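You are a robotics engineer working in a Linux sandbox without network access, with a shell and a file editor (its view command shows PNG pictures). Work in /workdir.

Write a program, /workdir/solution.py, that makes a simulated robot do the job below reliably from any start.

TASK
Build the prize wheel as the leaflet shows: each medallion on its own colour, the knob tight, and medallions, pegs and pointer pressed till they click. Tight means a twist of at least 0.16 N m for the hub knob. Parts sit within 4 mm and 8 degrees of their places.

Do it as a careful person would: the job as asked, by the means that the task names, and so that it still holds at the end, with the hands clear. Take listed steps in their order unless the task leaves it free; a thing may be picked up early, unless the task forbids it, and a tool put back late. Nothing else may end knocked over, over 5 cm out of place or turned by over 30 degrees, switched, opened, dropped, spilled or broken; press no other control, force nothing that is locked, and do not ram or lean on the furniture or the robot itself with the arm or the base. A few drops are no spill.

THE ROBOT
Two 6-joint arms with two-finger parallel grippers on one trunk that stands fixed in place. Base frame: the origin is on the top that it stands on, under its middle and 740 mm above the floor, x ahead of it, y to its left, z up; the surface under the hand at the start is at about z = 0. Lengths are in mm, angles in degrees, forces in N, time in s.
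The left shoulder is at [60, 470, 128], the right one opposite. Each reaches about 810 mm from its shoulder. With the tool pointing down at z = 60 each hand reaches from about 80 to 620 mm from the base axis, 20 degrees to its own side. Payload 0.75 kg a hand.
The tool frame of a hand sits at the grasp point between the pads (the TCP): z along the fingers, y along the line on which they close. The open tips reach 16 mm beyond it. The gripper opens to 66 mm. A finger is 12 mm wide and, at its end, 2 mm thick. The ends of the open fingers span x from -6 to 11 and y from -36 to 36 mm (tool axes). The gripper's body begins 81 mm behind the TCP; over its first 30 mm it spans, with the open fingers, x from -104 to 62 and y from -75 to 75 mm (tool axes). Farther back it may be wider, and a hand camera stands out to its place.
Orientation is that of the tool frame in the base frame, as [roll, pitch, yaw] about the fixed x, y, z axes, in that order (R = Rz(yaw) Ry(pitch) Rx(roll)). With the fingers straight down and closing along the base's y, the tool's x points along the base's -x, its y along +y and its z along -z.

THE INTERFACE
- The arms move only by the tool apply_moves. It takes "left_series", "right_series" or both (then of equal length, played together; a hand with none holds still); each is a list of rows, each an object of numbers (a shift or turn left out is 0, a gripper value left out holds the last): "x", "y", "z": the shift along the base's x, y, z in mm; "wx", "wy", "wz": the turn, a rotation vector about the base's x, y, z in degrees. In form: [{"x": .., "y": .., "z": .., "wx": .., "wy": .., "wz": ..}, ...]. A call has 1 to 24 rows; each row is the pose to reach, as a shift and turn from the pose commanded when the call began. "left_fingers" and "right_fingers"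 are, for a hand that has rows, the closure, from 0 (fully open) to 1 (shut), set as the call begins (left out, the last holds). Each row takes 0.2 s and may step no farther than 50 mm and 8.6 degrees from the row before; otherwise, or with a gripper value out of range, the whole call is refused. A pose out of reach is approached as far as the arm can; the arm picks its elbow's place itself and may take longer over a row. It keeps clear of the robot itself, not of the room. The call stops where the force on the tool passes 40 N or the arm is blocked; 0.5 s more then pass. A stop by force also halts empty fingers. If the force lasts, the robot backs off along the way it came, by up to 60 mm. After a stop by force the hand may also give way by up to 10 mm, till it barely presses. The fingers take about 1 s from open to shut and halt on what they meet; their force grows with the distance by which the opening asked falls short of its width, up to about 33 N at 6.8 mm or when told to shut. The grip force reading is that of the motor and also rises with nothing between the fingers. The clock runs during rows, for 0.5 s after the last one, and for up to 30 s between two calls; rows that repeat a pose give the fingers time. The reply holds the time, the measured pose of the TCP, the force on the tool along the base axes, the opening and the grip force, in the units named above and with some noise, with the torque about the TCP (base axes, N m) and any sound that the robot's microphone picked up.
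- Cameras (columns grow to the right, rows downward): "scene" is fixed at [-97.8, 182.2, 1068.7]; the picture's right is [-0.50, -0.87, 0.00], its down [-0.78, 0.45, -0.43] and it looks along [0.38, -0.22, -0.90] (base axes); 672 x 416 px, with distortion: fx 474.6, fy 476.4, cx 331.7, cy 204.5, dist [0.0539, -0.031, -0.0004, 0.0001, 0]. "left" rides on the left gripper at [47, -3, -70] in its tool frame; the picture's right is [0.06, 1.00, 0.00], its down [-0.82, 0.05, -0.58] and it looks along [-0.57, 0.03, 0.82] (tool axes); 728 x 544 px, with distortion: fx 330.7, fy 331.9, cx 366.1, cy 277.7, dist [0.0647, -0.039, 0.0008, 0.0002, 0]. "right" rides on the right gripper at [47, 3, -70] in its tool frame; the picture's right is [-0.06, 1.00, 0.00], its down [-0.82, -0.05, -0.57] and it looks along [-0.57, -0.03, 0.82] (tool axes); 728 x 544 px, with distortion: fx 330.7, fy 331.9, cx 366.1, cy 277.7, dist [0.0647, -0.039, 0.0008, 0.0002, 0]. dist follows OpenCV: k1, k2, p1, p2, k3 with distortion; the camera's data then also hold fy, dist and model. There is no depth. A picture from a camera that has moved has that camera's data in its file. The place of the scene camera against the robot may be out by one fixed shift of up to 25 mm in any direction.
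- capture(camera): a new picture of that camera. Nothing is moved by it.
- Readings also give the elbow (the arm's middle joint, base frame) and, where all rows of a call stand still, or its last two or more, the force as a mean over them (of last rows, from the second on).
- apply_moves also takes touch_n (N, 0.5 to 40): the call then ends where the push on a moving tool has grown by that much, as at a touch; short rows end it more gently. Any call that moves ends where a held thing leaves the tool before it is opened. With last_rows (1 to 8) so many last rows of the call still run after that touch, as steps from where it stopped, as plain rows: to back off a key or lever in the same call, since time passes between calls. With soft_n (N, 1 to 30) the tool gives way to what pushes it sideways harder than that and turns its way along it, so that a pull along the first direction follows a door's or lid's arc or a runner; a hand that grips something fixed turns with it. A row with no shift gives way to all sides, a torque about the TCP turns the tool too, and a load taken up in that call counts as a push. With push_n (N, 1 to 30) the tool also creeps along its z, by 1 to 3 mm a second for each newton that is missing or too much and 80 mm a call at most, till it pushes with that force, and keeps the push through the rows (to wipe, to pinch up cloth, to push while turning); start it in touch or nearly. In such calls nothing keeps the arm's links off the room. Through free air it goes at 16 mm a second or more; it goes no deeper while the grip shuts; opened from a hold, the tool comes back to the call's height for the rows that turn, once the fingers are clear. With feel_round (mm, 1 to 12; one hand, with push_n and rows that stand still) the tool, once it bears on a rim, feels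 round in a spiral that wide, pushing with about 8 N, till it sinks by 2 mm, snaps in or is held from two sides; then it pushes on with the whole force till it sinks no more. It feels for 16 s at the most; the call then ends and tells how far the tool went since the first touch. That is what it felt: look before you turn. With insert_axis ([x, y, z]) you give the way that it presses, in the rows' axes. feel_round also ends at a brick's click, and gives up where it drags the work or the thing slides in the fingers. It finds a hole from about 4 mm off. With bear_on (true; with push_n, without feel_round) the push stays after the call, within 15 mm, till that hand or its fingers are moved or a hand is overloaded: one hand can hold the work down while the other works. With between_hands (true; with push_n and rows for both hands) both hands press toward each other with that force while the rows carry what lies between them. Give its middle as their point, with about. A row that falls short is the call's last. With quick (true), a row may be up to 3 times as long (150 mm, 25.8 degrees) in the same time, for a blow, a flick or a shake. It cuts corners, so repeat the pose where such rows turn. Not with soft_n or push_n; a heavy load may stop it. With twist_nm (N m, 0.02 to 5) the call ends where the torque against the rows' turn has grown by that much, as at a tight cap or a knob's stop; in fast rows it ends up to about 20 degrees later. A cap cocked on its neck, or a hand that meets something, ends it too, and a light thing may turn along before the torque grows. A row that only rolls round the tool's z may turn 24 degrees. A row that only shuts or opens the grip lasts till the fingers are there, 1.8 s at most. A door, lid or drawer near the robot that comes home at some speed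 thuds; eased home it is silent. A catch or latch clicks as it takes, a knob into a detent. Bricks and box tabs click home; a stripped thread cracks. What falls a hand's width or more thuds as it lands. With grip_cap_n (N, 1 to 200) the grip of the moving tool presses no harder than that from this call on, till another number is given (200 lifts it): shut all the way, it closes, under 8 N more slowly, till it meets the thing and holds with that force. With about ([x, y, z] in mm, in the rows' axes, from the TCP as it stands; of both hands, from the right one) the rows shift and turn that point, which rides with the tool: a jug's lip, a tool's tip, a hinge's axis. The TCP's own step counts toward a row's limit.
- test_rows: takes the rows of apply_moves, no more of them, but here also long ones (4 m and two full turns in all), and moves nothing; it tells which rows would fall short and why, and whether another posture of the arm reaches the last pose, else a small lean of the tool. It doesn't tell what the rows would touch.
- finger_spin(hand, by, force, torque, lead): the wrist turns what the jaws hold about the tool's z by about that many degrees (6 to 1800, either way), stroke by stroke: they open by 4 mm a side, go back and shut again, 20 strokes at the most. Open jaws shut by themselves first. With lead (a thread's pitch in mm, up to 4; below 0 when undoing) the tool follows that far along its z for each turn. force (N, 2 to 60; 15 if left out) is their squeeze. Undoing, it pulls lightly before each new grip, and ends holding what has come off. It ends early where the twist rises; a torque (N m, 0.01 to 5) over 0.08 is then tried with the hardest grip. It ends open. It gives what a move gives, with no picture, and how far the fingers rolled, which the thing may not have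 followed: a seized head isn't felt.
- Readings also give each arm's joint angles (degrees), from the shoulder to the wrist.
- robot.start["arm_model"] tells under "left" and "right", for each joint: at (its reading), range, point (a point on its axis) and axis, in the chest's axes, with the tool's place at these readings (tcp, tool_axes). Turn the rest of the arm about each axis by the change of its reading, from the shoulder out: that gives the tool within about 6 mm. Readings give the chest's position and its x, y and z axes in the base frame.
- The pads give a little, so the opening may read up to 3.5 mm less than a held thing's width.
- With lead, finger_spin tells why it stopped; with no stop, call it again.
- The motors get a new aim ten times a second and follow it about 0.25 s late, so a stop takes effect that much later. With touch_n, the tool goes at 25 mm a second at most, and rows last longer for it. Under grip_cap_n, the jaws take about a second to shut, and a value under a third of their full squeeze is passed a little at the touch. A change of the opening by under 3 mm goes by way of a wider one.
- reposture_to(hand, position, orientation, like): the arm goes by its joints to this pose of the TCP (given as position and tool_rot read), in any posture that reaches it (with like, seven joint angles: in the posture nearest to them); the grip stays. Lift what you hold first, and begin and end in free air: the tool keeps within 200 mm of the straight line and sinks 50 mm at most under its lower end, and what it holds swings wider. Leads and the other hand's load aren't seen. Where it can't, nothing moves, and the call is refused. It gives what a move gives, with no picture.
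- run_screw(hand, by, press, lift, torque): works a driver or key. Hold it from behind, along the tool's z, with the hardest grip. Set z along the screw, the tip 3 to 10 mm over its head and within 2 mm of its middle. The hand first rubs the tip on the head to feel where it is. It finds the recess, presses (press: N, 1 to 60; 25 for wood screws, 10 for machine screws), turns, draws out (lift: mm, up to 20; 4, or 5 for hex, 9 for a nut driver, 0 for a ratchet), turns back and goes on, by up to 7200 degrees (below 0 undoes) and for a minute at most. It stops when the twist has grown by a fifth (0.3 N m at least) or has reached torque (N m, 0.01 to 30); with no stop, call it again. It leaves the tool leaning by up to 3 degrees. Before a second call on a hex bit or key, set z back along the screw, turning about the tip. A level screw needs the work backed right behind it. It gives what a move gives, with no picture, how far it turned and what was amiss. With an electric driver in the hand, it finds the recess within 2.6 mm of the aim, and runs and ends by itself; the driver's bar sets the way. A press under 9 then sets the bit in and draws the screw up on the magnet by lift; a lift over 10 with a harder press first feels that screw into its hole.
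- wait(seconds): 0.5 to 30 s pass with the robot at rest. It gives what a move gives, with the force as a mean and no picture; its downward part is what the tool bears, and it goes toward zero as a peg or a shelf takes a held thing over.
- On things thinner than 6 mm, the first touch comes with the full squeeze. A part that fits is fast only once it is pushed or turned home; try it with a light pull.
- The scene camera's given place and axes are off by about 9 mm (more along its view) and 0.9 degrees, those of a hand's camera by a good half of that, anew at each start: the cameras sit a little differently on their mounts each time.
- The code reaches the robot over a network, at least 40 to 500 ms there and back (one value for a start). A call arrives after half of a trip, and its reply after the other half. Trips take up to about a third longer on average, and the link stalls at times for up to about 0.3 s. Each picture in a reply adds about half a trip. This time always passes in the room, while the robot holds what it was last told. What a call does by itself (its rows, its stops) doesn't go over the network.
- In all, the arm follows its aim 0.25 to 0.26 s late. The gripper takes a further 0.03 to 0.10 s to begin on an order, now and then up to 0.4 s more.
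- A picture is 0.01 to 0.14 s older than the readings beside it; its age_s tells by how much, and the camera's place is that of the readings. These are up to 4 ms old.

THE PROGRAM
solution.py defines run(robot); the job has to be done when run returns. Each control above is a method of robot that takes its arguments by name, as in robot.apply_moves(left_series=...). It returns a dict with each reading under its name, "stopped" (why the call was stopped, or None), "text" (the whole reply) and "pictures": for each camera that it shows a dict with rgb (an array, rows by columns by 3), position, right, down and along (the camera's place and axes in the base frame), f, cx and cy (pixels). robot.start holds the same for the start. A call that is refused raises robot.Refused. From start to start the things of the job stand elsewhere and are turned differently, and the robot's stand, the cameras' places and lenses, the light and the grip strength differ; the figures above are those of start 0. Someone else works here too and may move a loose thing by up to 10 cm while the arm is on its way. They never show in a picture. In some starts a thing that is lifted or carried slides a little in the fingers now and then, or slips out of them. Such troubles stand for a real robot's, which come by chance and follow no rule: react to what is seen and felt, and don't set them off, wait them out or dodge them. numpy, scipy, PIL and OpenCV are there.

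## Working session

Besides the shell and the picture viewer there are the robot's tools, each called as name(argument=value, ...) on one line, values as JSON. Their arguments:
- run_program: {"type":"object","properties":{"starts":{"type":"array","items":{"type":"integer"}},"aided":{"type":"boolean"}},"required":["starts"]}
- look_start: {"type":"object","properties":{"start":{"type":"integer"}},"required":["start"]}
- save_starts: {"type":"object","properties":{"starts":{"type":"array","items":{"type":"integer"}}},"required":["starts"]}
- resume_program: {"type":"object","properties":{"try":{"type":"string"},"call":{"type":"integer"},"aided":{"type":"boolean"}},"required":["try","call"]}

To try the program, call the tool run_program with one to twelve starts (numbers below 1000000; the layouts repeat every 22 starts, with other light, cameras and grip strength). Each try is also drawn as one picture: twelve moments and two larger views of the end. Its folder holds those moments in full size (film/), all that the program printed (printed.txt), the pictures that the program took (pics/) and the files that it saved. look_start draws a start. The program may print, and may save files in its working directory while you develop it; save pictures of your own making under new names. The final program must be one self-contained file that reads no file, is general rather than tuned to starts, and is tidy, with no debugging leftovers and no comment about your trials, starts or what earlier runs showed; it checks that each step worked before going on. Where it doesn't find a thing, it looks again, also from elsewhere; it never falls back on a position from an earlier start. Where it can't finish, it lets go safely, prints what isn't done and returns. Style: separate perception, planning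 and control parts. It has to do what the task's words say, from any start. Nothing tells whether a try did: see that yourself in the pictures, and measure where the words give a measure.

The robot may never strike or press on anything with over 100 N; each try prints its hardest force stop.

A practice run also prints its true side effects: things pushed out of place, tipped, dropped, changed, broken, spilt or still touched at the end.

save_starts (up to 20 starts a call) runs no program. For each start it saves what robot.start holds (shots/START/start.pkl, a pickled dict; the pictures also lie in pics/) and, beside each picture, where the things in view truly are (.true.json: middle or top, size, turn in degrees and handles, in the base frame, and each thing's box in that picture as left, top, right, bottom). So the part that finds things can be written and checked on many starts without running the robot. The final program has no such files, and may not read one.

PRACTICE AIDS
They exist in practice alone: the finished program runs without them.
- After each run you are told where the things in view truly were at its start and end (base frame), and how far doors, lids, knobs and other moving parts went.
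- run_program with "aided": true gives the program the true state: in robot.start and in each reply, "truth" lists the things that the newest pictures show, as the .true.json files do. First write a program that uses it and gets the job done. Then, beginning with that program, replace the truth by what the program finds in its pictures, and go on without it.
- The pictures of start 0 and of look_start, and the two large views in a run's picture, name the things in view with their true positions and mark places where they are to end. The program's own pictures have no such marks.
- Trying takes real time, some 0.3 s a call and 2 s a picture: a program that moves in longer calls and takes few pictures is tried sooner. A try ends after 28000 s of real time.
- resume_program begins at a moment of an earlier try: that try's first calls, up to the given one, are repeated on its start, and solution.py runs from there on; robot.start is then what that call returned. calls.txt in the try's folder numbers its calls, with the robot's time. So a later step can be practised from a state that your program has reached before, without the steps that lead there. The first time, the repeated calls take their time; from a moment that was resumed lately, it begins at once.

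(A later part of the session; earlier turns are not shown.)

View /workdir/runs/058_start2205/film.png

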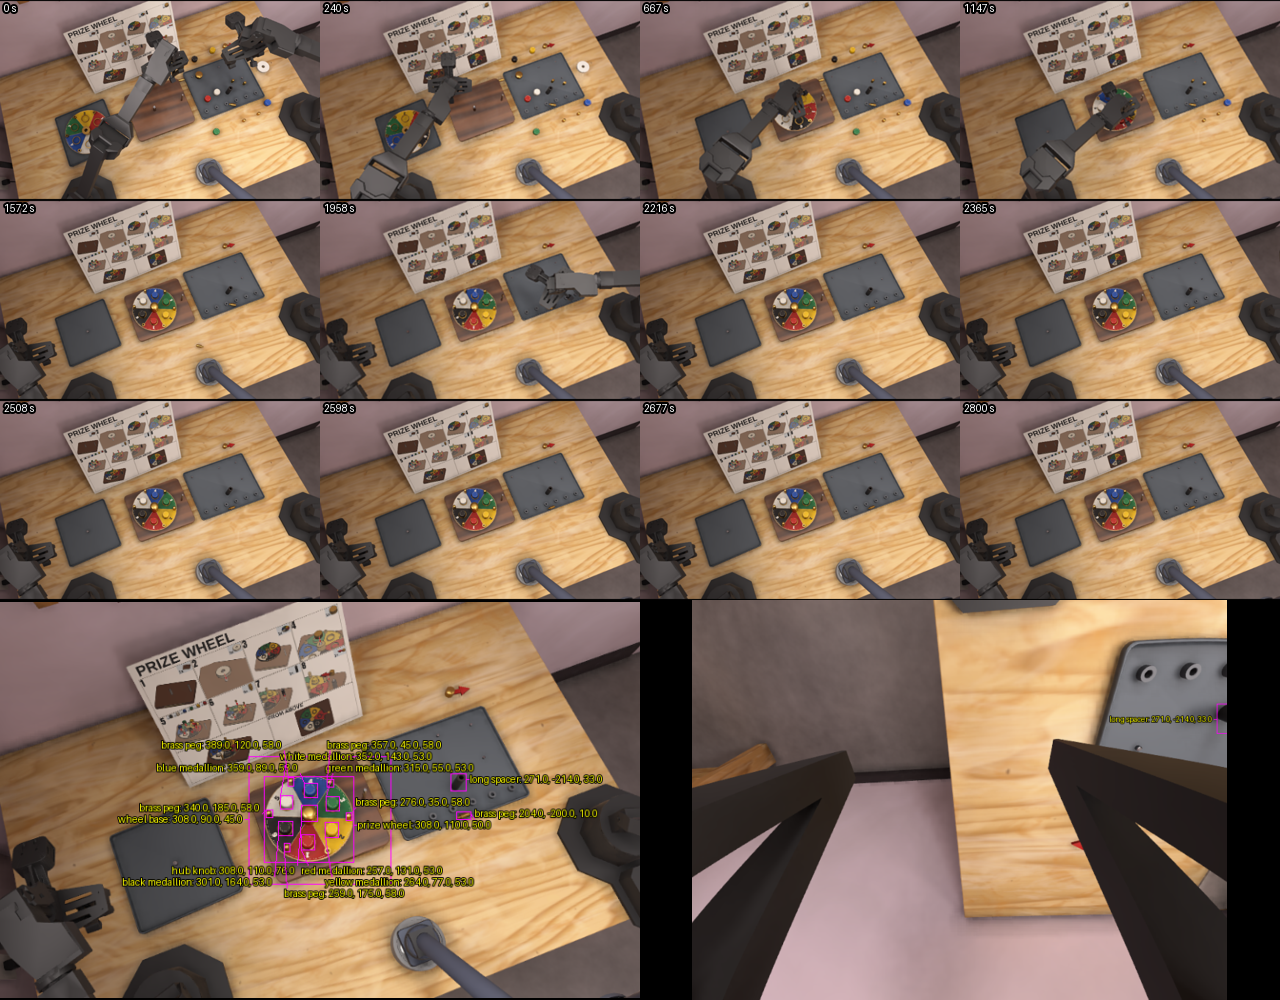

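```bash
cd /workdir; ls runs/058_start2205/pics | wc -l; ls runs/058_start2205/pics | tail -30; wc -l runs/058_start2205/calls.txt; cat src/i_job.py
```

```text
610
951_right.json
951_right.png
954_right.json
954_right.png
957_right.json
957_right.png
960_right.json
960_right.png
963_right.json
963_right.png
966_right.json
966_right.png
969_right.json
969_right.png
972_right.json
972_right.png
974_scene.json
974_scene.png
978_right.json
978_right.png
981_right.json
981_right.png
983_right.json
983_right.png
995_scene.json
995_scene.png
996_scene.json
996_scene.png
999_right.json
999_right.png
1227 runs/058_start2205/calls.txt


# =============================================================================================
# Control, second part: the job.
# =============================================================================================

class Job:
    PATIENCE = 12  # setbacks that are borne for one part
    REFITS = 6  # how often a part may have to be fitted anew
    TIGHT = .28  # N m beyond the wrist's own friction; .16 are asked
    THREAD = 1.25  # mm that the knob sinks in one turn

    def __init__(self, robot):
        self.robot, self.seeds = robot, itertools.count()
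        self.faults = (Setback, robot.Refused, ValueError, cv2.error)  # the last two: a fit broke down
        self.arms = [Arm(robot, "left"), Arm(robot, "right")]
        self.bench = self.scene = self.before = self.hold = None
        self.tight = self.aligned = False

    # ----- Getting about -----

    def travel(self, arm, joints, **options):
        """Takes an arm to a posture, with the other one out of its way."""
        for other in self.arms:
            if other is not arm and joints is not arm.rest:
                self.park(other)
        if self.hold and self.hold.arm is arm:
            arm.travel(joints, self.bench.space([self.hold.part]), self.hold.load)
            self.check_hold()
        else:
            arm.travel(joints, self.bench.space(), **options)

    def park(self, *arms):
        for arm in arms:
            if not arm.parked:
                self.travel(arm, arm.rest)

    def reach(self, arm, tool, **options):
        self.travel(arm, arm.posture(tool), **options)
        arm.settle(tool)

    def check_hold(self, leg=None):
        if not self.hold.firm:
            raise Setback(f"the {self.hold.part.shape.name} is not in the hand")
        if leg and not self.hold.suits(leg.give):
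            raise Setback(f"the {self.hold.part.shape.name} has swivelled in the hand")

    # ----- Looking -----

    def look(self, arm):
        view = arm.look()
        if self.hold and self.hold.arm is arm:
            self.check_hold()
            self.hold.sight(arm.mask(view) if self.hold.part.shape is WHEEL else view)
        return arm.mask(view)

    def overview(self):
        view = View(balanced(self.robot.capture(camera="scene")["pictures"]["scene"]))
        view.rig = self.scene = self.scene or SceneRig(view)
        view.pose = self.scene.camera(None)
        for arm in self.arms:
            for limb in arm.linkage.limbs(arm.joints):
                view.hide_solid(limb)
        trace("look", None, view)  # DEV
        return view

    def visit(self, arm, postures):
        """Pictures from each of the postures."""
        for joints in tour(arm.joints, postures):
            self.reach(arm, arm.linkage.tool(joints), opening=WIDE_OPEN)
            yield arm.look()

    def sweep(self, area, on_top):
        """Each arm with its pictures of its share of an area; of the base too if `on_top`."""
        space, cells = self.bench.space(), self.bench.floor(area.cells(25).reshape(-1, 3))
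        cells = cells[(space.distance(cells + 75 * UP) > 15) & ((cells[:, 2] < 5) | on_top)] + 10 * UP
        nearer = np.argmin(length(cells[:, None] - self.bench.shoulders), 1)
        for index, arm in sorted(enumerate(self.arms), key=lambda pair: pair[1].parked):
            if np.mean(nearer == index) > .12:
                for view in self.visit(arm, cover(arm.rig, cells[nearer == index], space, next(self.seeds))):
                    yield arm, view

    def orient(self):
        """Calibrates the cameras and arms on the large things, and finds the small parts."""
        def learn(arm, view):
            if arm not in seated and calibration.sight_fingers(view, arm.opening):
                seated.append(arm)
            views.append(arm.mask(view))
            calibration.sight_pieces(view, 520)
            for thing, piece in zip(bench.large, calibration.pieces):
                bench.move(thing, piece.frame)

        calibration, seated, views, self.scene = Calibration(), [], [], None
        for arm in self.arms:
            arm.follow(joint_line(arm.linkage, arm.joints, arm.rest))
            arm.rig = calibration.add(HandRig(arm.linkage, arm.rig.given))
        before = self.overview()
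        calibration.add(before.rig)
        calibration.sight_pieces(before)
        bench = self.bench = Bench([Thing(piece.shape, piece.guess) for piece in calibration.pieces],
                                   np.array([arm.linkage.shoulder for arm in self.arms]))
        for arm, beside in zip(self.arms, (bench.wheel, bench.tray)):
            for distances, count in (((340, 400), 1), ((200, 300), 3)):
                postures = [joints for thing in (beside, bench.base) for joints in vantages(
                    arm.rig, [thing.frame[:3, 3]], bench.space(), distances, count, next(self.seeds))]
                for view in self.visit(arm, postures):
                    learn(arm, view)
        for arm, view in self.sweep(bench.scatter, False):
            learn(arm, view)
        for view in [before, *views]:
            view.pose = view.rig.camera(view.joints)
        if not all(piece.found for piece in calibration.pieces[:3]):
            raise Absence("not all of the kit is to be seen")
        moved = bench.review(before) + self.review()
        if any(piece.found and thing in moved for thing, piece in zip(bench.large, calibration.pieces)):
            raise Setback("something was moved during the calibration")
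        self.take_stock(views, bench.scatter)

    def review(self):
        """Checks from above that the large things lie where they did. Returns those that don't."""
        self.park(*self.arms)
        return self.bench.review(self.overview(), self.hold and self.hold.part)

    def take_stock(self, views, area):
        """Notes the parts that pictures of an area show, and looks again at the doubtful ones."""
        bench, known = self.bench, self.bench.candidates
        bench.take_stock(views, area)
        for part in bench.parts:
            if part.score < SURE and part not in known and part in bench.parts:
                spot = bench.floor(part.middle[None])[0]
                views = self.inspect(spot)
                bench.candidates.remove(part)
                if not bench.adopt(views, part.shape, spot):
                    bench.candidates.append(part)
                    bench.take_stock(views, Area(spot, 80, 80))

    def survey(self, area):
        self.take_stock([arm.mask(view) for arm, view in self.sweep(area, True)], area)

    def find(self, seats):
        """The part to fit next, looked for ever more widely if none is known."""
        def rank(part):
            way = min(length(seat.frame[:3, 3] - part.middle) for seat in seats if seat.kind is part.shape)
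            return part.frame[2, 2] < .9, way

        for least, area in ((.55, self.bench.scatter), (.42, self.bench.table), (0, None)):
            parts = [part for part in self.bench.parts
                     if part.score > least and any(seat.kind is part.shape for seat in seats)]
            if parts:
                return min(parts, key=rank)
            if area:
                self.survey(area)
        raise Absence(f"no {seats[0].kind.name} is to be seen")

    def inspect(self, spot, distance=150):
        """Pictures of a spot from several sides, by the nearer hand and from as near as may be."""
        space, arms = self.bench.space(), sorted(self.arms, key=lambda arm: length(spot - arm.linkage.shoulder))
        for way, arm in itertools.product((distance, distance + 80), arms):
            postures = all_round(arm.rig, spot + 10 * UP, space, (way, way + 80), next(self.seeds))
            trace("inspect", spot.round(), len(postures))  # DEV
            if len(postures) > 2:
                return [arm.mask(view) for view in self.visit(arm, postures)]
        return []

    def seek(self, thing):
        """Looks for the base or the wheel, from above and then from near."""
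        self.review()
        self.bench.relocate(self.inspect(thing.frame[:3, 3], 260), thing)

    def miss(self, part, spot):
        """Looks for a part that has got away near a spot: first where the table looks changed."""
        bench, spot = self.bench, self.bench.floor(spot[None])[0]
        if part is bench.wheel:
            part.frame = level(spot, heading(part.frame[:, 0]))
            return self.seek(part)
        bench.candidates.remove(part)
        bench.refuted += [part] * int(part.score < SURE)
        if part.score > .55:
            self.review()
            changed = changes(self.before, self.overview(), bench.floor_map(bench.table))
            leads = [lead for lead in changed if 15 < length((lead - part.middle)[:2]) and bench.is_open(lead)]
            if not any(bench.adopt(self.inspect(lead), part.shape, lead) for lead in leads[:3] + [spot]):
                self.survey(Area(spot, 150, 150))

    # ----- Handling -----

    def pick(self, part, grasp):
        arm, kind = grasp.arm, part.shape
        self.reach(arm, lifted(arm.linkage, grasp.tool, HOVER), opening=grasp.opening)
        floor = carry(part.frame, kind.corners)[:, 2].min()
        estimate, planned = examined(self.look(arm), part), replace(part)
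        if not estimate:
            self.miss(part, part.middle)
            raise Setback(f"the {kind.name} is not where it was seen")
        for attempt in range(3):
            part.frame = estimate.frame
            goal = brought(grasp.tool, planned.frame, part.frame, kind)
            if length(part.middle - planned.middle) > 7 or length(gap(goal, grasp.tool)[3:]) > 14:
                raise Setback(f"the {kind.name} lies otherwise than it seemed to")
            standoff = max(5.5 - lowest(grasp.tool, grasp.opening) + floor, 0)
            poised = shifted(goal, UP * standoff)
            if attempt and length((arm.tip - carry(poised, GRIP)) * [1, 1, .5]) < 1.5:
                break
            if not attempt:
                arm.glide(shifted(poised, 2 * UP), 9)
            arm.settle(poised, 1)
            estimate = estimate.loosened(arm.tool, WOBBLE).refined(self.look(arm), kind)
            trace("closer", part, estimate)  # DEV
            if estimate.share < .15:
                raise Setback(f"the {kind.name} is not between the fingers")
        for tolerance in (2, 2.5):
            if abs(arm.tip[2] - carry(goal, GRIP)[2]) > tolerance:
                arm.sink(arm.tip[2] - carry(goal, GRIP)[2], 1.5, 3)
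                arm.relax()
        arm.grip()
        self.hold = Hold(part, grasp, inverse(arm.tool) @ estimate.frame)
        self.check_hold()
        arm.rise(HOVER)
        self.check_hold()

    def set_down(self, leg):
        """Sets the held part on a free spot; just as it hangs, if the hand cannot right it."""
        hold, arm, goal = self.hold, self.hold.arm, leg.give.tool
        overhang = 0 if hold.suits(leg.give) else 25
        self.reach(arm, shifted(goal, UP * (HOVER + overhang)))
        self.look(arm)
        if not overhang:
            self.check_hold(leg)
            goal = hold.bringing(goal, leg.stop.frame)
        arm.glide(arm.over(goal, STANDOFF + overhang + 2), 9)
        arm.settle(arm.over(goal, STANDOFF + overhang), 2)
        arm.sink(arm.tip[2] - carry(goal, GRIP)[2] + 2.5, 1, STANDOFF - 3)
        self.let_go(leg.give.opening)
        hold.part.frame = brought(hold.part.frame, hold.part.frame, leg.stop.frame, hold.part.shape)

    def let_go(self, opening):
        hold, arm = self.hold, self.hold.arm
        self.check_hold()
        hold.part.frame, self.hold = arm.tool @ hold.frame, None
        arm.release(opening)
        arm.rise(HOVER)

    def sight_seat(self, arm, seat, tolerance=15):
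        """Looks at a seat, notes where its holder lies, and returns the seat's estimate."""
        expected = seat.expected()
        target = seat.sighted(self.look(arm), expected)
        if not target.share:
            self.seek(seat.holder)
            raise Setback(f"the seat of the {seat.kind.name} is not to be seen")
        self.bench.move(seat.holder, target.frame @ inverse(seat.place))
        if length(gap(target.frame, expected.frame)[:3]) > tolerance:
            raise Setback(f"the seat of the {seat.kind.name} has moved")
        return target

    def line_up(self, leg, target, bias):
        """Poises the held part over its seat. Returns the seat's estimate and the tool's pose
        with the part home."""
        seat, hold, arm = leg.stop.seat, self.hold, self.hold.arm
        for attempt in range(4):
            self.check_hold(leg)
            home = hold.bringing(leg.give.tool, shifted(target.frame, bias))
            poised = arm.over(shifted(home, UP * seat.entry), seat.lead + STANDOFF)
            way = carry(poised, hold.frame[:3, 3]) - carry(arm.tool, hold.frame[:3, 3])
            trace("line_up", hold, target, way)  # DEV
            if attempt == 3 or length(way * [1, 1, .2]) < 1 and length(gap(poised, arm.tool)[3:]) < 3:
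                return target, home
            if length(way) > 6 or length(gap(poised, arm.tool)[3:]) > 3:
                arm.glide(shifted(poised, 3 * UP), 10)
            arm.settle(poised, .75, hold.frame[:3, 3])
            target = seat.sighted(self.look(arm), target)

    def insert(self, leg, target):
        """Puts the held part in its seat."""
        seat, part, arm = leg.stop.seat, self.hold.part, self.hold.arm
        finish = self.press if seat.clicks else self.screw if seat.kind is KNOB else self.slide
        for attempt, aside in enumerate((0, 0, 1.3, -1.3)):
            target, home = self.line_up(leg, target, unit(arm.tool[:3, 0] * [1, 1, 0]) * aside)
            height = carry(home, GRIP)[2]
            if finish(arm, seat, home, arm.tip[2] - height - seat.entry, attempt):
                self.let_go(leg.give.opening)
                if finish == self.slide:
                    self.confirm(arm, part, target)
                return self.bench.fill(seat, part)
            arm.relax()
            arm.rise(height + seat.entry + seat.lead + STANDOFF + 10 - arm.tip[2])
            arm.settle(arm.tool)
            target = seat.sighted(self.look(arm), target.loosened(seat.holder.frame, 1.5, 1.5, .1, .1, .1, 2))
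        raise Setback(f"the {seat.kind.name} does not go in")

    def press(self, arm, seat, home, air, attempt):
        """Presses a part into its seat. Tells if it clicked, or at least stands upright in there.
        A peg would stand just as deep beside its socket, so it has to click."""
        clicks = arm.clicks
        left = arm.sink(air + seat.entry + 6, 6 + attempt, air - 2)
        if arm.clicks == clicks and left < 6 + seat.entry / 3 and seat.kind is PEG:
            arm.sink(max(left, 2), 12)
        if arm.clicks > clicks or left > 6 + seat.entry / 3 or seat.kind is PEG:
            return arm.clicks > clicks
        arm.relax()
        self.look(arm)
        return (arm.tool @ self.hold.frame)[2, 2] > .99

    @staticmethod
    def slide(arm, seat, home, air, attempt):
        """Starts a part gently on its pin and, if it goes on, lowers it all the way."""
        if arm.sink(air + 8, 3 + attempt, air - seat.lead - 2) > 3:
            return False
        arm.glide(shifted(home, 4 * UP), 5)
        arm.sink(max(arm.tip[2] - carry(home, GRIP)[2], 0) + 1.5, 2.5)
        return True

    def screw(self, arm, seat, home, air, attempt):
        """Starts the knob on its thread. Tells if it then holds against a light pull."""
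        return (arm.sink(air + 5, 2.5, air - 2) > 1
                and self.stroke(arm, carry(arm.tool, self.hold.frame[:3, 3]))
                and arm.sink(-9, 2.5) > 3)

    def stroke(self, arm, axis):
        """Turns the knob clockwise about its axis. Tells if it ran freely all the way."""
        tool, turns = arm.tool, np.linspace(0, STROKE / 2 - arm.joints[5], 47)[1:]
        path = [shifted(turned(tool, -UP * turn, axis), -UP * self.THREAD * turn / 360) for turn in turns]
        return arm.follow(map(arm.posture, path), twist_nm=.2)

    def confirm(self, arm, part, target):
        """Makes sure with a picture that a part lies on its seat."""
        turn = heading(part.frame[:, 0]) - heading(target.frame[:, 0])
        guess = target.at(level((0, 0, 0), turn)).loosened(target.frame, 2, 2, 2, 1, 1, 3)
        seen = guess.refined(self.look(arm), part.shape, 10)
        trace("confirm", part, seen, guess)  # DEV
        if seen.share < .25 or length(gap(seen.frame, guess.frame)[:3]) > 4.5:
            self.miss(part, part.middle)
            raise Setback(f"the {part.shape.name} does not lie on its seat")
        if part is self.bench.wheel:
            part.frame = level([*seen.frame[:2, 3], 34], heading(seen.frame[:, 0]))

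    # ----- Work on the fitted parts -----

    def tighten(self, seat):
        """Turns the knob, stroke by stroke, till it withstands a fresh grip too."""
        def grasp():
            return shifted(tool, (knob.frame[:3, 3] - carry(tool, GRIP)) * [1, 1, 0])

        arm, tool = wrench(self.arms, seat)
        opening, free, idle = 2 * KNOB.radius + 22, True, []
        self.reach(arm, shifted(tool, 25 * UP), opening=opening)
        knob = self.sight_seat(arm, seat).at(pose(3 * UP)).loosened(seat.frame, 0, 0, 3, 0, 0, 0)
        arm.glide(shifted(grasp(), 3 * UP), 9)
        for _ in range(14):
            for _ in range(3):
                arm.settle(grasp(), 1)
                seen = knob.loosened(knob.frame, 2, 2, 1, .3, .3, .1).refined(self.look(arm), KNOB)
                trace("knob", round(seen.share, 2), seen.frame[:3, 3], arm.tip)  # DEV
                knob = seen if seen.share > .3 else knob
                if length(gap(grasp(), arm.tool)[:2]) < 1.5:
                    break
            arm.grip()
            if not arm.holds(KNOB):
                arm.release(opening)
                if seen.share < .3:
                    return self.undo(seat)
                raise Setback("the knob slid out of the fingers")
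            if not free and self.withstands(arm, np.median(idle)):
                self.tight = True
                arm.play([arm.command] * 4, opening=opening)
                arm.rise(HOVER)
                return True
            free = self.stroke(arm, knob.frame[:3, 3])
            knob = replace(knob, frame=shifted(knob.frame, (arm.tip - knob.frame[:3, 3]) * [1, 1, 0]))
            arm.release(opening)
            arm.spin(arm.posture(grasp())[5] - arm.joints[5] - 2)
            idle.append(abs(arm.torque))
        raise Setback("the knob does not get tight")

    def withstands(self, arm, idle):
        """Twists the knob on a little at a time. Tells if the twist rose to that of a tight knob."""
        for _ in range(15):
            arm.spin(2)
            if arm.torque - idle > self.TIGHT:
                print(f"the knob is twisted tight with {arm.torque - idle:.2f} N m")
                return True
        return False

    @property
    def unclicked(self):
        """How many of the fitted parts, by the sounds so far, have still to click home."""
        return (sum(seat.filled and seat.clicks for seat in self.bench.seats)
                - sum(arm.clicks for arm in self.arms))

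    def push_home(self, seat, force):
        """Presses on a fitted part with the shut fingers."""
        arm, tool = thumb(self.bench.space(), self.arms, seat)
        before = seat.frame
        self.reach(arm, shifted(tool, UP * HOVER), opening=FORK)
        tool = shifted(tool, gap(self.sight_seat(arm, seat).frame, before)[:3])
        arm.glide(arm.over(tool, STANDOFF + 6), 9, opening=0)
        arm.settle(arm.over(tool, STANDOFF + 3), 1)
        air = arm.tip[2] - carry(tool, GRIP)[2]
        arm.sink(air + 7, force, air - 3)
        arm.relax()
        arm.rise(HOVER)

    def secure(self, seat):
        """Presses the part in a seat, and then its neighbours, till no click is missing."""
        fitted = sorted((other for other in self.bench.seats if other.filled and other.clicks),
                        key=lambda other: length(gap(other.frame, seat.frame)[:3]))
        for other, force in [(seat, 10)] + [(other, 15) for other in fitted[:3]]:
            if self.unclicked > 0:
                self.push_home(other, force)
        return self.unclicked <= 0 or self.undo(seat)

    def check_aim(self, seat):
        """Measures from several sides how the pointer stands, and has it refitted if it is askew."""
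        turns = []
        for view in self.inspect(carry(seat.frame, UP * POINTER.height)):
            target = seat.sighted(view, seat.expected())
            seen = target.loosened(target.frame, .5, .5, 1, .5, .5, 6).refined(view, POINTER, 12)
            trace("aim", round(target.share, 2), round(seen.share, 2), gap(seen.frame, target.frame))  # DEV
            if seen.share > .5:
                turns.append(gap(seen.frame, target.frame)[5])
        trace("pointer", heading(seat.frame[:, 0]))  # DEV
        if not turns:
            raise Absence("the pointer is not to be seen on its post")
        print(f"the pointer is {abs(np.median(turns)):.1f} degrees off its place")
        return abs(np.median(turns)) < 6 or self.undo(seat)

    def undo(self, seat):
        """Counts a part that cannot be made fast as loose again, to be fitted anew."""
        print(f"the {seat.kind.name} has to be fitted anew")
        self.recover()
        self.bench.empty(seat)
        return True

    def turn_wheel(self, aim, tolerance):
        """Turns the wheel to a heading by a medallion, with the open fingers as a fork."""
        def remaining():
            return wrap(aim - heading(wheel.frame[:, 0]))

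        wheel, turn = self.bench.wheel, wrap(aim - heading(self.bench.wheel.frame[:, 0]))
        if abs(turn) > tolerance:
            free = [arm for arm in self.arms if not self.hold or arm is not self.hold.arm]
            arm, seat, place, share = fork(self.bench, free, turn)
            self.reach(arm, shifted(wheel.frame @ place, UP * HOVER), opening=FORK)
            self.sight_seat(arm, seat)
            turn = share * (turn + wrap(remaining() - turn))
            arm.glide(shifted(wheel.frame @ place, 2 * UP), 9)
            arm.settle(wheel.frame @ place, 2)
            angles = np.linspace(0, turn + 2.5 * np.sign(turn), int(abs(turn) / 6) + 4)
            path = [arm.posture(wheel.frame @ level((0, 0, 0), angle) @ place) for angle in angles]
            wheel.frame = wheel.frame @ level((0, 0, 0), turn)
            arm.follow(path, opening=31)
            arm.release(FORK)
            arm.rise(HOVER)
            self.sight_seat(arm, seat)
            self.secure(seat)
        return abs(remaining()) <= tolerance

    # ----- The sequence -----

    def carry_on(self, part, seats, setbacks):
        """Brings a part one leg nearer to a seat, or into it."""
        leg, turn = Planner(self.bench, self.arms, part, seats, self.hold, setbacks).next_leg()
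        trace("leg", part, leg, turn)  # DEV
        if turn:
            return self.turn_wheel(heading(self.bench.wheel.frame[:, 0]) + turn, min(abs(turn) / 2, 12))
        arm, seat, target = leg.give.arm, leg.stop.seat, None
        if not self.hold:  # against this picture, a part that gets away will stand out
            self.park(*self.arms)
            self.before = self.overview()
        if seat and part.shape is WHEEL:  # once in the hand, the wheel hides the axle
            target = seat.expected()
            if not self.hold:
                self.reach(arm, lookout(leg.give.tool, seat))
                target = self.sight_seat(arm, seat)
        if not self.hold:
            self.pick(part, leg.take)
        if seat:
            self.reach(arm, lookout(leg.give.tool, seat))
            if target:
                self.look(arm)
            self.insert(leg, target or self.sight_seat(arm, seat))
        else:
            self.set_down(leg)

    def recover(self):
        """Brings the hands clear after a setback, and looks for a part that has got away."""
        lost = self.hold if self.hold and not self.hold.firm else None
        if lost:
            lost.arm.release(max(lost.grasp.opening, lost.arm.opening + 8))
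        for arm in self.arms:
            height = 100 + (self.hold.part.shape.pinch if self.hold else 0)
            if arm.tip[2] < height:
                arm.relax()
                arm.rise(height - arm.tip[2])
        if lost:
            self.hold = None
            self.miss(lost.part, lost.arm.tip)

    def persist(self, action):
        """Repeats an action, which is told the number of setbacks so far, till it says it is done."""
        setbacks = troubled = 0
        for _ in range(2 * self.PATIENCE):
            try:
                if troubled:
                    self.recover()
                troubled = False
                if action(setbacks):
                    return
            except self.faults as setback:
                print("setback:", setback)
                trace("setback", setback)  # DEV
                setbacks, troubled = setbacks + getattr(setback, "weight", 1), True
                if setbacks >= self.PATIENCE:
                    break
        raise Setback("too many setbacks")

    def fit_one(self, seats):
        """Fills one of the seats."""
        def advance(setbacks):
            nonlocal part, since
            if part in self.bench.candidates and setbacks > since + 2 and not self.hold:
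                self.miss(part, part.middle)
            if part not in self.bench.candidates:
                part, since = self.find(seats), setbacks
            self.carry_on(part, [seat for seat in seats if seat.kind is part.shape], setbacks)
            return any(seat.filled for seat in seats)

        part, since = None, 0
        self.persist(advance)
        seat = next(seat for seat in seats if seat.filled)
        if seat.kind is KNOB:
            self.persist(lambda setbacks: self.tighten(seat))
            self.persist(lambda setbacks: self.review() or True)  # the wheel may have turned along
        if seat.clicks:
            self.persist(lambda setbacks: self.secure(seat))
        if seat.kind is POINTER and seat.filled:
            self.persist(lambda setbacks: self.check_aim(seat))

    def home(self, tolerance):
        """Turns the wheel's red sector to the pointer's post, as the leaflet shows it."""
        self.persist(lambda setbacks: any(self.turn_wheel(heading(self.bench.base.frame[:, 0]), limit)
                                          for limit in np.linspace(tolerance, 6.5, 4)))

    def build(self):
        self.persist(lambda setbacks: self.orient() or True)
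        for _ in range(len(self.bench.seats) + self.REFITS):
            empty = self.bench.due
            if not empty:
                break
            trace("checkpoint", self, empty)  # DEV
            if empty[0].kind is SPACER:
                self.home(3)
            self.fit_one(empty)
        self.persist(lambda setbacks: self.review() or True)
        self.home(6)
        self.aligned = True

    def withdraw(self):
        """Sets down whatever is still in a hand, and brings both hands clear."""
        if self.hold:
            self.set_down(Planner(self.bench, self.arms, self.hold.part, [], self.hold, 0).refuge())
        if self.bench:
            self.park(*self.arms)
        return True

    def arrears(self):
        """What is not done."""
        if not self.bench:
            return ["the kit was not found, so nothing is built"]
        return ([f"a {seat.kind.name} is not fitted" for seat in self.bench.seats if not seat.filled]
                + ["the knob is not tight"] * (not self.tight)
                + ["a part has not clicked home"] * max(self.unclicked, 0)
                + ["the wheel and the pointer are not lined up"] * (not self.aligned))


def run(robot):
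    job = Job(robot)
    for task in (job.build, job.recover, lambda: job.persist(lambda setbacks: job.withdraw())):
        try:
            task()
        except job.faults as setback:
            print("gave up:", setback)
    for arrear in job.arrears():
        print("not done:", arrear)
    if not job.arrears():
        print("the prize wheel is built")
```

```bash
cd /workdir; cat src/g_planning.py
```

```text
# =============================================================================================
# Planning, first part: paths and viewpoints.
# =============================================================================================

FINGER_BALLS = 144  # the first rows of `hand_body`


@lru_cache
def hand_body(opening):
    """Balls that stand for the fingers, the gripper with its cameras, and the wrist."""
    balls = []
    for back in (0, 4, 9, 15, 22, 30, 40, 52, 68):
        half, inner = 5 + .366 * min(back, 60), opening / 2 + .1 * back
        outer = opening / 2 + 2 + .455 * min(back, 60)
        section = [(x * half, inner) for x in (-1, -.5, 0, .5, 1)]
        section += [(x * (5 + .2 * back), outer) for x in (-1, 0, 1)]
        balls += [(PAD + x, y * side, TIP - back, back / 20) for x, y in section for side in (1, -1)]
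    balls += [(*p, 7) for p in grid((-35, -10, 15), np.linspace(-72, 72, 7), -84)]
    balls += [(*p, 7) for p in grid((38, 59), np.linspace(-72, 72, 7), -84)]
    balls += [(*p, 7) for p in grid((-108, -72), (-25, 0, 25), -84)]
    balls += [(*p, 7) for p in grid((-108, 59), (-40, 0, 40), -125)]
    return np.array(balls + [(47, 0, -72, 14), (0, 0, -150, 45), (0, 0, -200, 50)])


def line(start, goal, stride, turn=5.0):
    """Evenly spaced poses on the straight way from one pose to another."""
    way = gap(goal, start)
    count = int(np.ceil(max(length(way[:3]) / stride, length(way[3:]) / turn, 1)))
    return [pose(start[:3, 3] + way[:3] * share, rot(way[3:] * share) @ start[:3, :3])
            for share in np.arange(1, count + 1) / count]


def joint_line(linkage, start, goal, stride=42.0, turn=7.0):
    speeds = np.array([linkage.jacobian(joints) @ (goal - start)
                       for joints in np.linspace(start, goal, 3)])
    count = max(length(speeds[:, :3]).max() / stride, length(speeds[:, 3:]).max() / turn,
                np.abs(goal - start).max() / (1.7 * turn), 1)
    return list(np.linspace(start, goal, int(np.ceil(count)) + 1)[1:])


def raised(linkage, joints, height):
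    """The joints with the tool at least so high, drawn back where the arm is too short."""
    tool = linkage.tool(joints)
    rise = max(height - tool[2, 3], 0)
    upright = linkage.solve(shifted(tool, UP * rise), 4)
    if upright is not None and np.abs(upright - joints).max() < 45:
        return upright
    return joints - np.array([0, 1, .3, 0, 0, 0]) * rise / 11


def route(linkage, start, goal, space, body):
    """A path of joint angles that passes over the obstacles, no higher than it must."""
    def through(stops, *pace):
        return [joints for a, b in zip(stops, stops[1:]) if np.abs(a - b).max() > 1e-3
                for joints in joint_line(linkage, a, b, *pace)] or [goal]

    def spare(joints):
        tool = linkage.tool(joints)
        wanted = min(22, *(room - 2 + .2 * length(tool[:3, 3] - end) for end, room in ends))
        return space.clearance(tool, body) - wanted

    ends = [(tool[:3, 3], space.clearance(tool, body)) for tool in map(linkage.tool, (start, goal))]
    options = []
    for height in (0, 80, 110, 150, 200, 260):
        stops = [start, raised(linkage, start, height), raised(linkage, goal, height), goal]
        folded = np.r_[(start[0] + goal[0]) / 2, REST[1:5], (start[5] + goal[5]) / 2]
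        for stops in [stops] + [stops[:2] + [folded] + stops[2:]] * (height > 150):
            options.append((min(map(spare, through(stops, 18))), through(stops)))
            if options[-1][0] >= 0:
                return options[-1][1]
    return max(options, key=lambda option: option[0])[1]


def shortfall(value, wanted, scale):
    return (max(wanted - value, 0) / scale) ** 2


def excess(value, limit, scale):
    return shortfall(limit, value, scale)


def leeway(linkage, tool):
    """How far a commanded pose is from those that the robot refuses as too near its own foot."""
    balls = np.array([(x, y * side, z, radius) for side in (1, -1) for x, y, z, radius in (
        (3, 20, 5, 16), (0, 23, -49, 36), (0, 45, -114, 48), (50, 0, -80, 18), (-80, 0, -105, 30))])
    centres = carry(tool, balls[:, :3]) - linkage.shoulder
    aside, up = length(centres[:, :2]), centres[:, 2]
    return np.min(np.minimum(np.hypot(aside - 50, up + 71) - 64, np.hypot(aside, up) - 50) - balls[:, 3])


def strain(rig, tool):
    """How awkward a pose is: forearm rolled, hand spun far, wrist or elbow nearly straight, the
    arm far out or close to the trunk, or the hand close to the arm's foot."""
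    linkage = rig.linkage
    joints = linkage.solve(tool, 6)
    if joints is None or joints[4] < 12:
        return np.inf
    reach = length((tool[:3, 3] - linkage.shoulder)[:2])
    ahead, aside, _ = -linkage.shoulder @ rot([0, 0, joints[0]])
    cost = ((joints[3] / 120) ** 2 + (joints[5] / 350) ** 2 + shortfall(joints[4], 30, 20)
            + shortfall(joints[2], 45, 30) + excess(reach, 570, 150)
            + shortfall(np.hypot(aside, max(ahead - reach - 50, 0)), 150, 30))
    if reach < 260:
        cost += shortfall(leeway(linkage, linkage.tool(rig.order(joints))), 10, 5)
    return cost


def lifted(linkage, tool, height):
    """A pose so much higher, and drawn away from the arm's foot if that is near. It lies in the
    plane between the fingers, so that these neither hide nor brush what stays behind."""
    outward = (tool[:3, 3] - linkage.shoulder) * [1, 1, 0]
    shift = UP * height + unit(outward) * np.clip(165 - length(outward), 0, abs(height) / 2)
    return shifted(tool, shift - tool[:3, 1] * (shift @ tool[:3, 1]))


def vantages(rig, targets, space, distances, count, seed):
    """Random postures, well clear of everything, from which the camera sees some target."""
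    chance, body, found = np.random.default_rng(seed), hand_body(WIDE_OPEN), []
    sight = rig.mount[:3, :3] @ unit(np.array([0, -.38, 1]))
    for target in chance.choice(targets, 8 * count):
        yaw = heading(target - rig.linkage.shoulder)
        axes = (hand_axes(yaw, chance.uniform(-22, 28)) @ rot([chance.normal(0, 8), 0, 0])
                @ rot([0, 0, chance.normal(0, 45)]))
        reach = rig.mount[:3, 3] + sight * chance.uniform(*distances)
        tool = pose(target - axes @ reach, axes)
        wrist = carry(tool, [0, 0, -rig.linkage.hand]) - rig.linkage.shoulder
        if length(wrist[:2]) > 160 and strain(rig, tool) < .35 and space.clearance(tool, body) > 45:
            found.append(rig.linkage.solve(tool))
        if len(found) == count:
            break
    return found


def all_round(rig, spot, space, distances, seed):
    """Up to four postures that show a spot freely, from sides as different as can be."""
    postures, chosen = vantages(rig, [spot], space, distances, 60, seed), []
    sights = [unit((rig.linkage.tool(joints) @ rig.mount)[:3, 3] - spot) for joints in postures]
    hidden = [space.distance(spot + np.outer(range(15, 120, 8), sight)).min() < 4 for sight in sights]
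    for _ in postures[:4]:
        alike = [max((sight @ sights[index] for index in chosen), default=sight[2]) for sight in sights]
        chosen.append(np.argmin(np.add(alike, np.multiply(hidden, .3))))
    return [postures[index] for index in chosen]


def in_picture(camera, points):
    """Which points a hand camera at this pose has in view, past its open fingers."""
    x, y, depth = carry(inverse(camera), points).T
    x, y = np.abs(x) / np.maximum(depth, 1), y / np.maximum(depth, 1)
    return (y > -.68) & (y < .45) & np.where(y < -.3, x < .9, x < .3 + .25 * y)


def cover(rig, cells, space, seed):
    """Few postures whose pictures show each cell of the table twice, from near and apart."""
    postures = vantages(rig, cells, space, (200, 290), 250, seed)
    cameras = [rig.linkage.tool(joints) @ rig.mount for joints in postures]
    sights = np.array([camera[:3, 3] - cells for camera in cameras]).reshape(-1, len(cells), 3)
    useful = (length(sights) < 350) & (unit(sights)[..., 2] > .55)
    useful &= np.array([in_picture(camera, cells) for camera in cameras], bool).reshape(useful.shape)
    needed, chosen = np.full(len(cells), 2), []
    while postures and np.max(useful @ needed) > len(cells) / 60:
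        best = np.argmax(useful @ needed)
        chosen.append(postures[best])
        needed = np.maximum(needed - useful[best], 0)
        useful &= ~(useful[best] & (np.sum(unit(sights) * unit(sights[best]), -1) > .96))
    return chosen


def tour(start, postures):
    """The postures in an order that keeps the ways short."""
    left = list(postures)
    while left:
        start = left.pop(int(np.argmin([length(joints - start) for joints in left])))
        yield start


# =============================================================================================
# Planning, second part: grasps, and the way of a part to its seat.
# =============================================================================================

HOVER = 45  # how far above a grasp the hand first looks at the part
STANDOFF = 7  # how far above a seat's entry a part is lined up
STROKE = 300  # degrees that the hand turns the knob at a time
FORK = 42  # the opening with which the fingers pass over a medallion


@dataclass
class Grasp:
    """A pose of a hand at a part. Grasps with the same key hold the part alike."""
    cost: float
    arm: object
    key: tuple
    tool: np.ndarray
    opening: float


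def brought(tool, frame, target, kind):
    """Where a tool goes when its part goes from a frame to a target; round parts aren't spun."""
    if kind is POINTER:
        return target @ inverse(frame) @ tool
    tilted = turned(tool, swing(frame[:3, 2], target[:3, 2]), frame[:3, 3])
    return shifted(tilted, target[:3, 3] - frame[:3, 3])


def lookout(tool, seat):
    """The pose from which the camera sees a seat past the part that `tool` would set in it."""
    above = shifted(tool, UP * (seat.entry + seat.lead + STANDOFF))
    return above @ pose((seat.kind.radius + 12) * np.array([-.5, 0, -1.3]))


def lowest(tool, opening):
    return carry(tool, hand_body(round(opening))[:16, :3])[:, 2].min()


def crowding(tool, kind, space):
    """The cost of the neighbours' nearness to a hand at a part, and the opening that suits."""
    options, room = [], space.clearance(tool, hand_body(round(2 * kind.radius)), 4)
    for spare in (7, 13, 22):
        opening = round(min(2 * kind.radius + spare, WIDE_OPEN))
        room = min(room, space.clearance(tool, hand_body(opening)[:FINGER_BALLS], 4))
        options.append((shortfall(spare, 22, 25) + shortfall(room, 6, 4), opening))
    return min(options)


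class Stop:
    """A pose in which a part rests or is seated, with the best grasp of each key there."""

    ATTITUDES = [(pitch, spin, hand_axes(spin, pitch))
                 for pitch in range(-180, 180, 10) for spin in range(0, 360, 15)]

    def __init__(self, planner, frame, seat=None):
        self.frame, self.seat, self.grasps = frame, seat, {}
        self.onward = 0 if seat else np.inf
        kind = planner.kind
        for cost, arm, key, tool in sorted(self.reachable(planner), key=lambda option: option[0]):
            limit = self.grasps[key].cost if key in self.grasps else planner.limit
            if cost < limit:
                above = lookout(tool, seat) if seat else lifted(arm.linkage, tool, HOVER)
                crowded, opening = crowding(tool, kind, planner.space)
                cost += crowded + strain(arm.rig, above) / 2
                if cost < limit:
                    self.grasps[key] = Grasp(cost, arm, key, tool, opening)

    def reachable(self, planner):
        kind, seat = planner.kind, self.seat
        floor = carry(self.frame, kind.corners)[:, 2].min()
        for pitch, spin, axes in self.ATTITUDES:
            _, roll, steepness = -self.frame[2, :3] @ axes
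            if steepness < .6 or abs(roll) > .52 or seat and kind is KNOB and pitch:
                continue
            tool = self.frame @ pose(UP * kind.pinch, axes) @ pose(-GRIP)
            tool = shifted(tool, UP * max(floor + 1.5 - lowest(tool, 2 * kind.radius + 7), 0))
            cost = 3 * roll ** 2 + 1.5 * (1 - steepness)
            if seat:
                cost = ((pitch - seat.lean) / 45) ** 2 + excess(abs(pitch), 30, 6)
            if kind is POINTER:
                cost += (wrap(spin - 180) / 400) ** 2
            for arm in planner.arms:
                total = cost + strain(arm.rig, tool) / 2 + planner.whim(arm, pitch, spin)
                if total < np.inf and seat and kind is KNOB:
                    total += shortfall(-arm.linkage.solve(tool)[5], 140, 60)
                yield total, arm, (arm.side, pitch, spin * (kind is POINTER)), tool


@dataclass
class Leg:
    """One carry of a part: how it is taken, and how and where it is set down."""
    cost: float
    take: Grasp = None
    give: Grasp = None
    stop: Stop = None


class Planner:
    """Finds a part's way to a seat. Where no one grasp suits both ends, the part is set down
    between, to be grasped anew or by the other hand. After setbacks it tries other grasps."""

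    def __init__(self, bench, arms, part, seats, hold, setbacks):
        self.bench, self.arms, self.part, self.seats, self.hold = bench, arms, part, seats, hold
        self.kind, self.space = part.shape, bench.space([part])
        self.whims = np.random.default_rng(setbacks).uniform(0, .25 * min(setbacks, 6), (2, 60))
        self.limit = 6 + 4 * setbacks  # the cost of a grasp that is too awkward to try
        self.start = {hold.key: hold.grasp} if hold else Stop(self, part.frame).grasps
        self.detour = (2 if self.kind is PEG else 1.3) - (.7 * setbacks if hold else 0)

    def whim(self, arm, pitch, spin):
        return self.whims[self.arms.index(arm), [pitch // 10 + 18, spin // 15 + 36]].sum()

    @staticmethod
    def cheapest(grasps, stops):
        legs = (Leg(take.cost + stop.grasps[key].cost + stop.onward, take, stop.grasps[key], stop)
                for stop in stops for key, take in grasps.items() if key in stop.grasps)
        return min(legs, key=lambda leg: leg.cost, default=Leg(np.inf))

    def goals(self):
        """The seats as stops, each with the turn of the wheel that it needs first."""
        wheel = self.bench.wheel
        present = wheel.frame
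        goals = {Stop(self, seat.frame, seat): 0 for seat in self.seats}
        if self.bench.handles and self.seats[0].holder is wheel:
            for shoulder in self.bench.shoulders:
                facing = heading(carry(inverse(present), shoulder))
                turn, seat = min(((wrap(facing - heading(seat.place[:, 3])), seat) for seat in self.seats),
                                 key=lambda option: abs(option[0]))
                wheel.frame = present @ level((0, 0, 0), turn)
                self.space = self.bench.space([self.part])
                stop = Stop(self, seat.frame, seat)
                goals[stop], stop.onward = turn, .4
        wheel.frame = present
        self.space = self.bench.space([self.part])
        return goals

    def spots(self):
        """Free and level spots: one handy for each arm, and two for both."""
        spots = self.bench.floor(grid(range(110, 500, 15), range(-450, 260, 15)))
        spots = spots[(spots[:, 2] < 5) | (spots[:, 2] < 25) & (self.kind is not PEG)]
        room = np.zeros(len(spots))
        for radius in range(0, 65, 5):
            free = room == radius
            ring = (spots[free, None] + spokes(16) * radius + 4 * UP).reshape(-1, 3)
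            even = np.abs(self.space.distance(ring) - 4) < 1 + 99 * (radius > self.kind.radius + 12)
            room[free] += 5 * even.reshape(-1, 16).all(1)
        cramped = np.maximum(self.kind.radius + 40 - room, 0) ** 2 / 2
        reaches = length((spots[:, None] - self.bench.shoulders)[..., :2]).T
        aims = [*np.abs(reaches - 430), *(np.max(reaches.T + bias, 1) for bias in ((40, 0), (0, 40)))]
        return spots[sorted({np.argmin(aim + cramped) for aim in aims})]

    def stages(self):
        if self.kind is WHEEL:  # there is room for it only where it was taken
            return [Stop(self, self.part.frame)]
        poses = [(yaw, 0) for yaw in range(0, 360, 45 if self.kind is POINTER else 360)]
        if min((abs(pitch) for _, pitch, _ in self.start), default=0) > 30:
            poses += [(yaw, 90) for yaw in range(0, 360, 30)]
        frames = [resting(self.kind, spot, *attitude) for spot in self.spots() for attitude in poses]
        return [Stop(self, frame) for frame in frames
                if self.space.distance(carry(frame, self.kind.corners) + 2 * UP, 5).min() > 7]

    def next_leg(self):
        """The first carry of the cheapest way, and the turn of the wheel that it needs first."""
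        goals = self.goals()
        leg = self.cheapest(self.start, goals)
        if leg.cost > self.detour + .2:
            stages = self.stages()
            for stage in stages * 3:
                stage.onward = max(self.detour, .1) + self.cheapest(stage.grasps, [*goals, *stages]).cost
            leg = self.cheapest(self.start, stages if self.detour < 0 else [*goals, *stages])
        if leg.cost < np.inf:
            return leg, goals.get(leg.stop, 0)
        if self.hold:
            return self.refuge(), 0
        raise Setback(f"no hand can take the {self.kind.name} to its seat")

    def refuge(self):
        """The carry that sets the held part down on a free spot, as nearly righted as may be."""
        options = [(give.cost + np.abs(wrap(np.subtract(give.key[1:], self.hold.key[1:]))).sum(), give, stage)
                   for stage in self.stages() for give in stage.grasps.values() if give.arm is self.hold.arm]
        return Leg(0, self.hold.grasp, *easiest(options, f"set the {self.kind.name} down"))


def easiest(options, purpose):
    """The rest of the option that begins with the least cost."""
    cost, *rest = min(options, key=lambda option: option[0], default=[np.inf])
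    if cost == np.inf:
        raise Setback(f"no hand can {purpose}")
    return rest


def wrench(arms, seat):
    """An arm, and the pose in which it holds the fitted knob with a whole stroke before it."""
    options = []
    for arm in arms:
        yaw = heading(seat.frame[:3, 3] - arm.linkage.shoulder) + STROKE / 2
        tool = pose(carry(seat.frame, UP * (KNOB.pinch + 1)), hand_axes(yaw)) @ pose(-GRIP)
        options.append((strain(arm.rig, shifted(tool, 25 * UP)), arm, tool))
    return easiest(options, "turn the knob")


def thumb(space, arms, seat):
    """An arm, and the pose in which its shut fingers rest on the middle of a fitted part."""
    options, top = [], carry(seat.frame, UP * seat.kind.height)
    for arm, lean in itertools.product(arms, range(0, 50, 10)):
        axes = hand_axes(heading(top - arm.linkage.shoulder), lean)
        tool = pose(top, axes) @ pose([-PAD - min(lean, 4), 0, -TIP])
        room = space.clearance(shifted(tool, 6 * UP), hand_body(0))
        cost = strain(arm.rig, shifted(tool, UP * HOVER)) + (lean / 45) ** 2 + shortfall(room, 5, 2)
        options.append((cost, arm, tool))
    return easiest(options, f"press on the {seat.kind.name}")


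def fork(bench, arms, turn):
    """An arm, a medallion's seat, the pose in the wheel's frame in which the open fingers
    straddle that medallion, and the share of a turn through which they can lead it."""
    options = []
    for arm, seat, spin, lean, share in itertools.product(arms, bench.handles, (0, 180), (0, 20),
                                                          (1, .6, .3)):
        axes = hand_axes(heading(seat.place[:, 3]) + spin, lean)
        place = seat.place @ pose(18 * UP, axes) @ pose(-GRIP)
        tools = [bench.wheel.frame @ level(UP * rise, angle) @ place for rise in (0, HOVER)
                 for angle in np.sign(turn) * np.linspace(-4, share * abs(turn) + 8, 9)]
        cost = max(strain(arm.rig, tool) for tool in tools)
        if cost < 3 and np.ptp([arm.linkage.solve(tool)[5] for tool in tools]) < 250:
            options.append((cost + .3 * (spin == 0) + 1 / share, arm, seat, place, share))
    return easiest(options, "turn the wheel")
```

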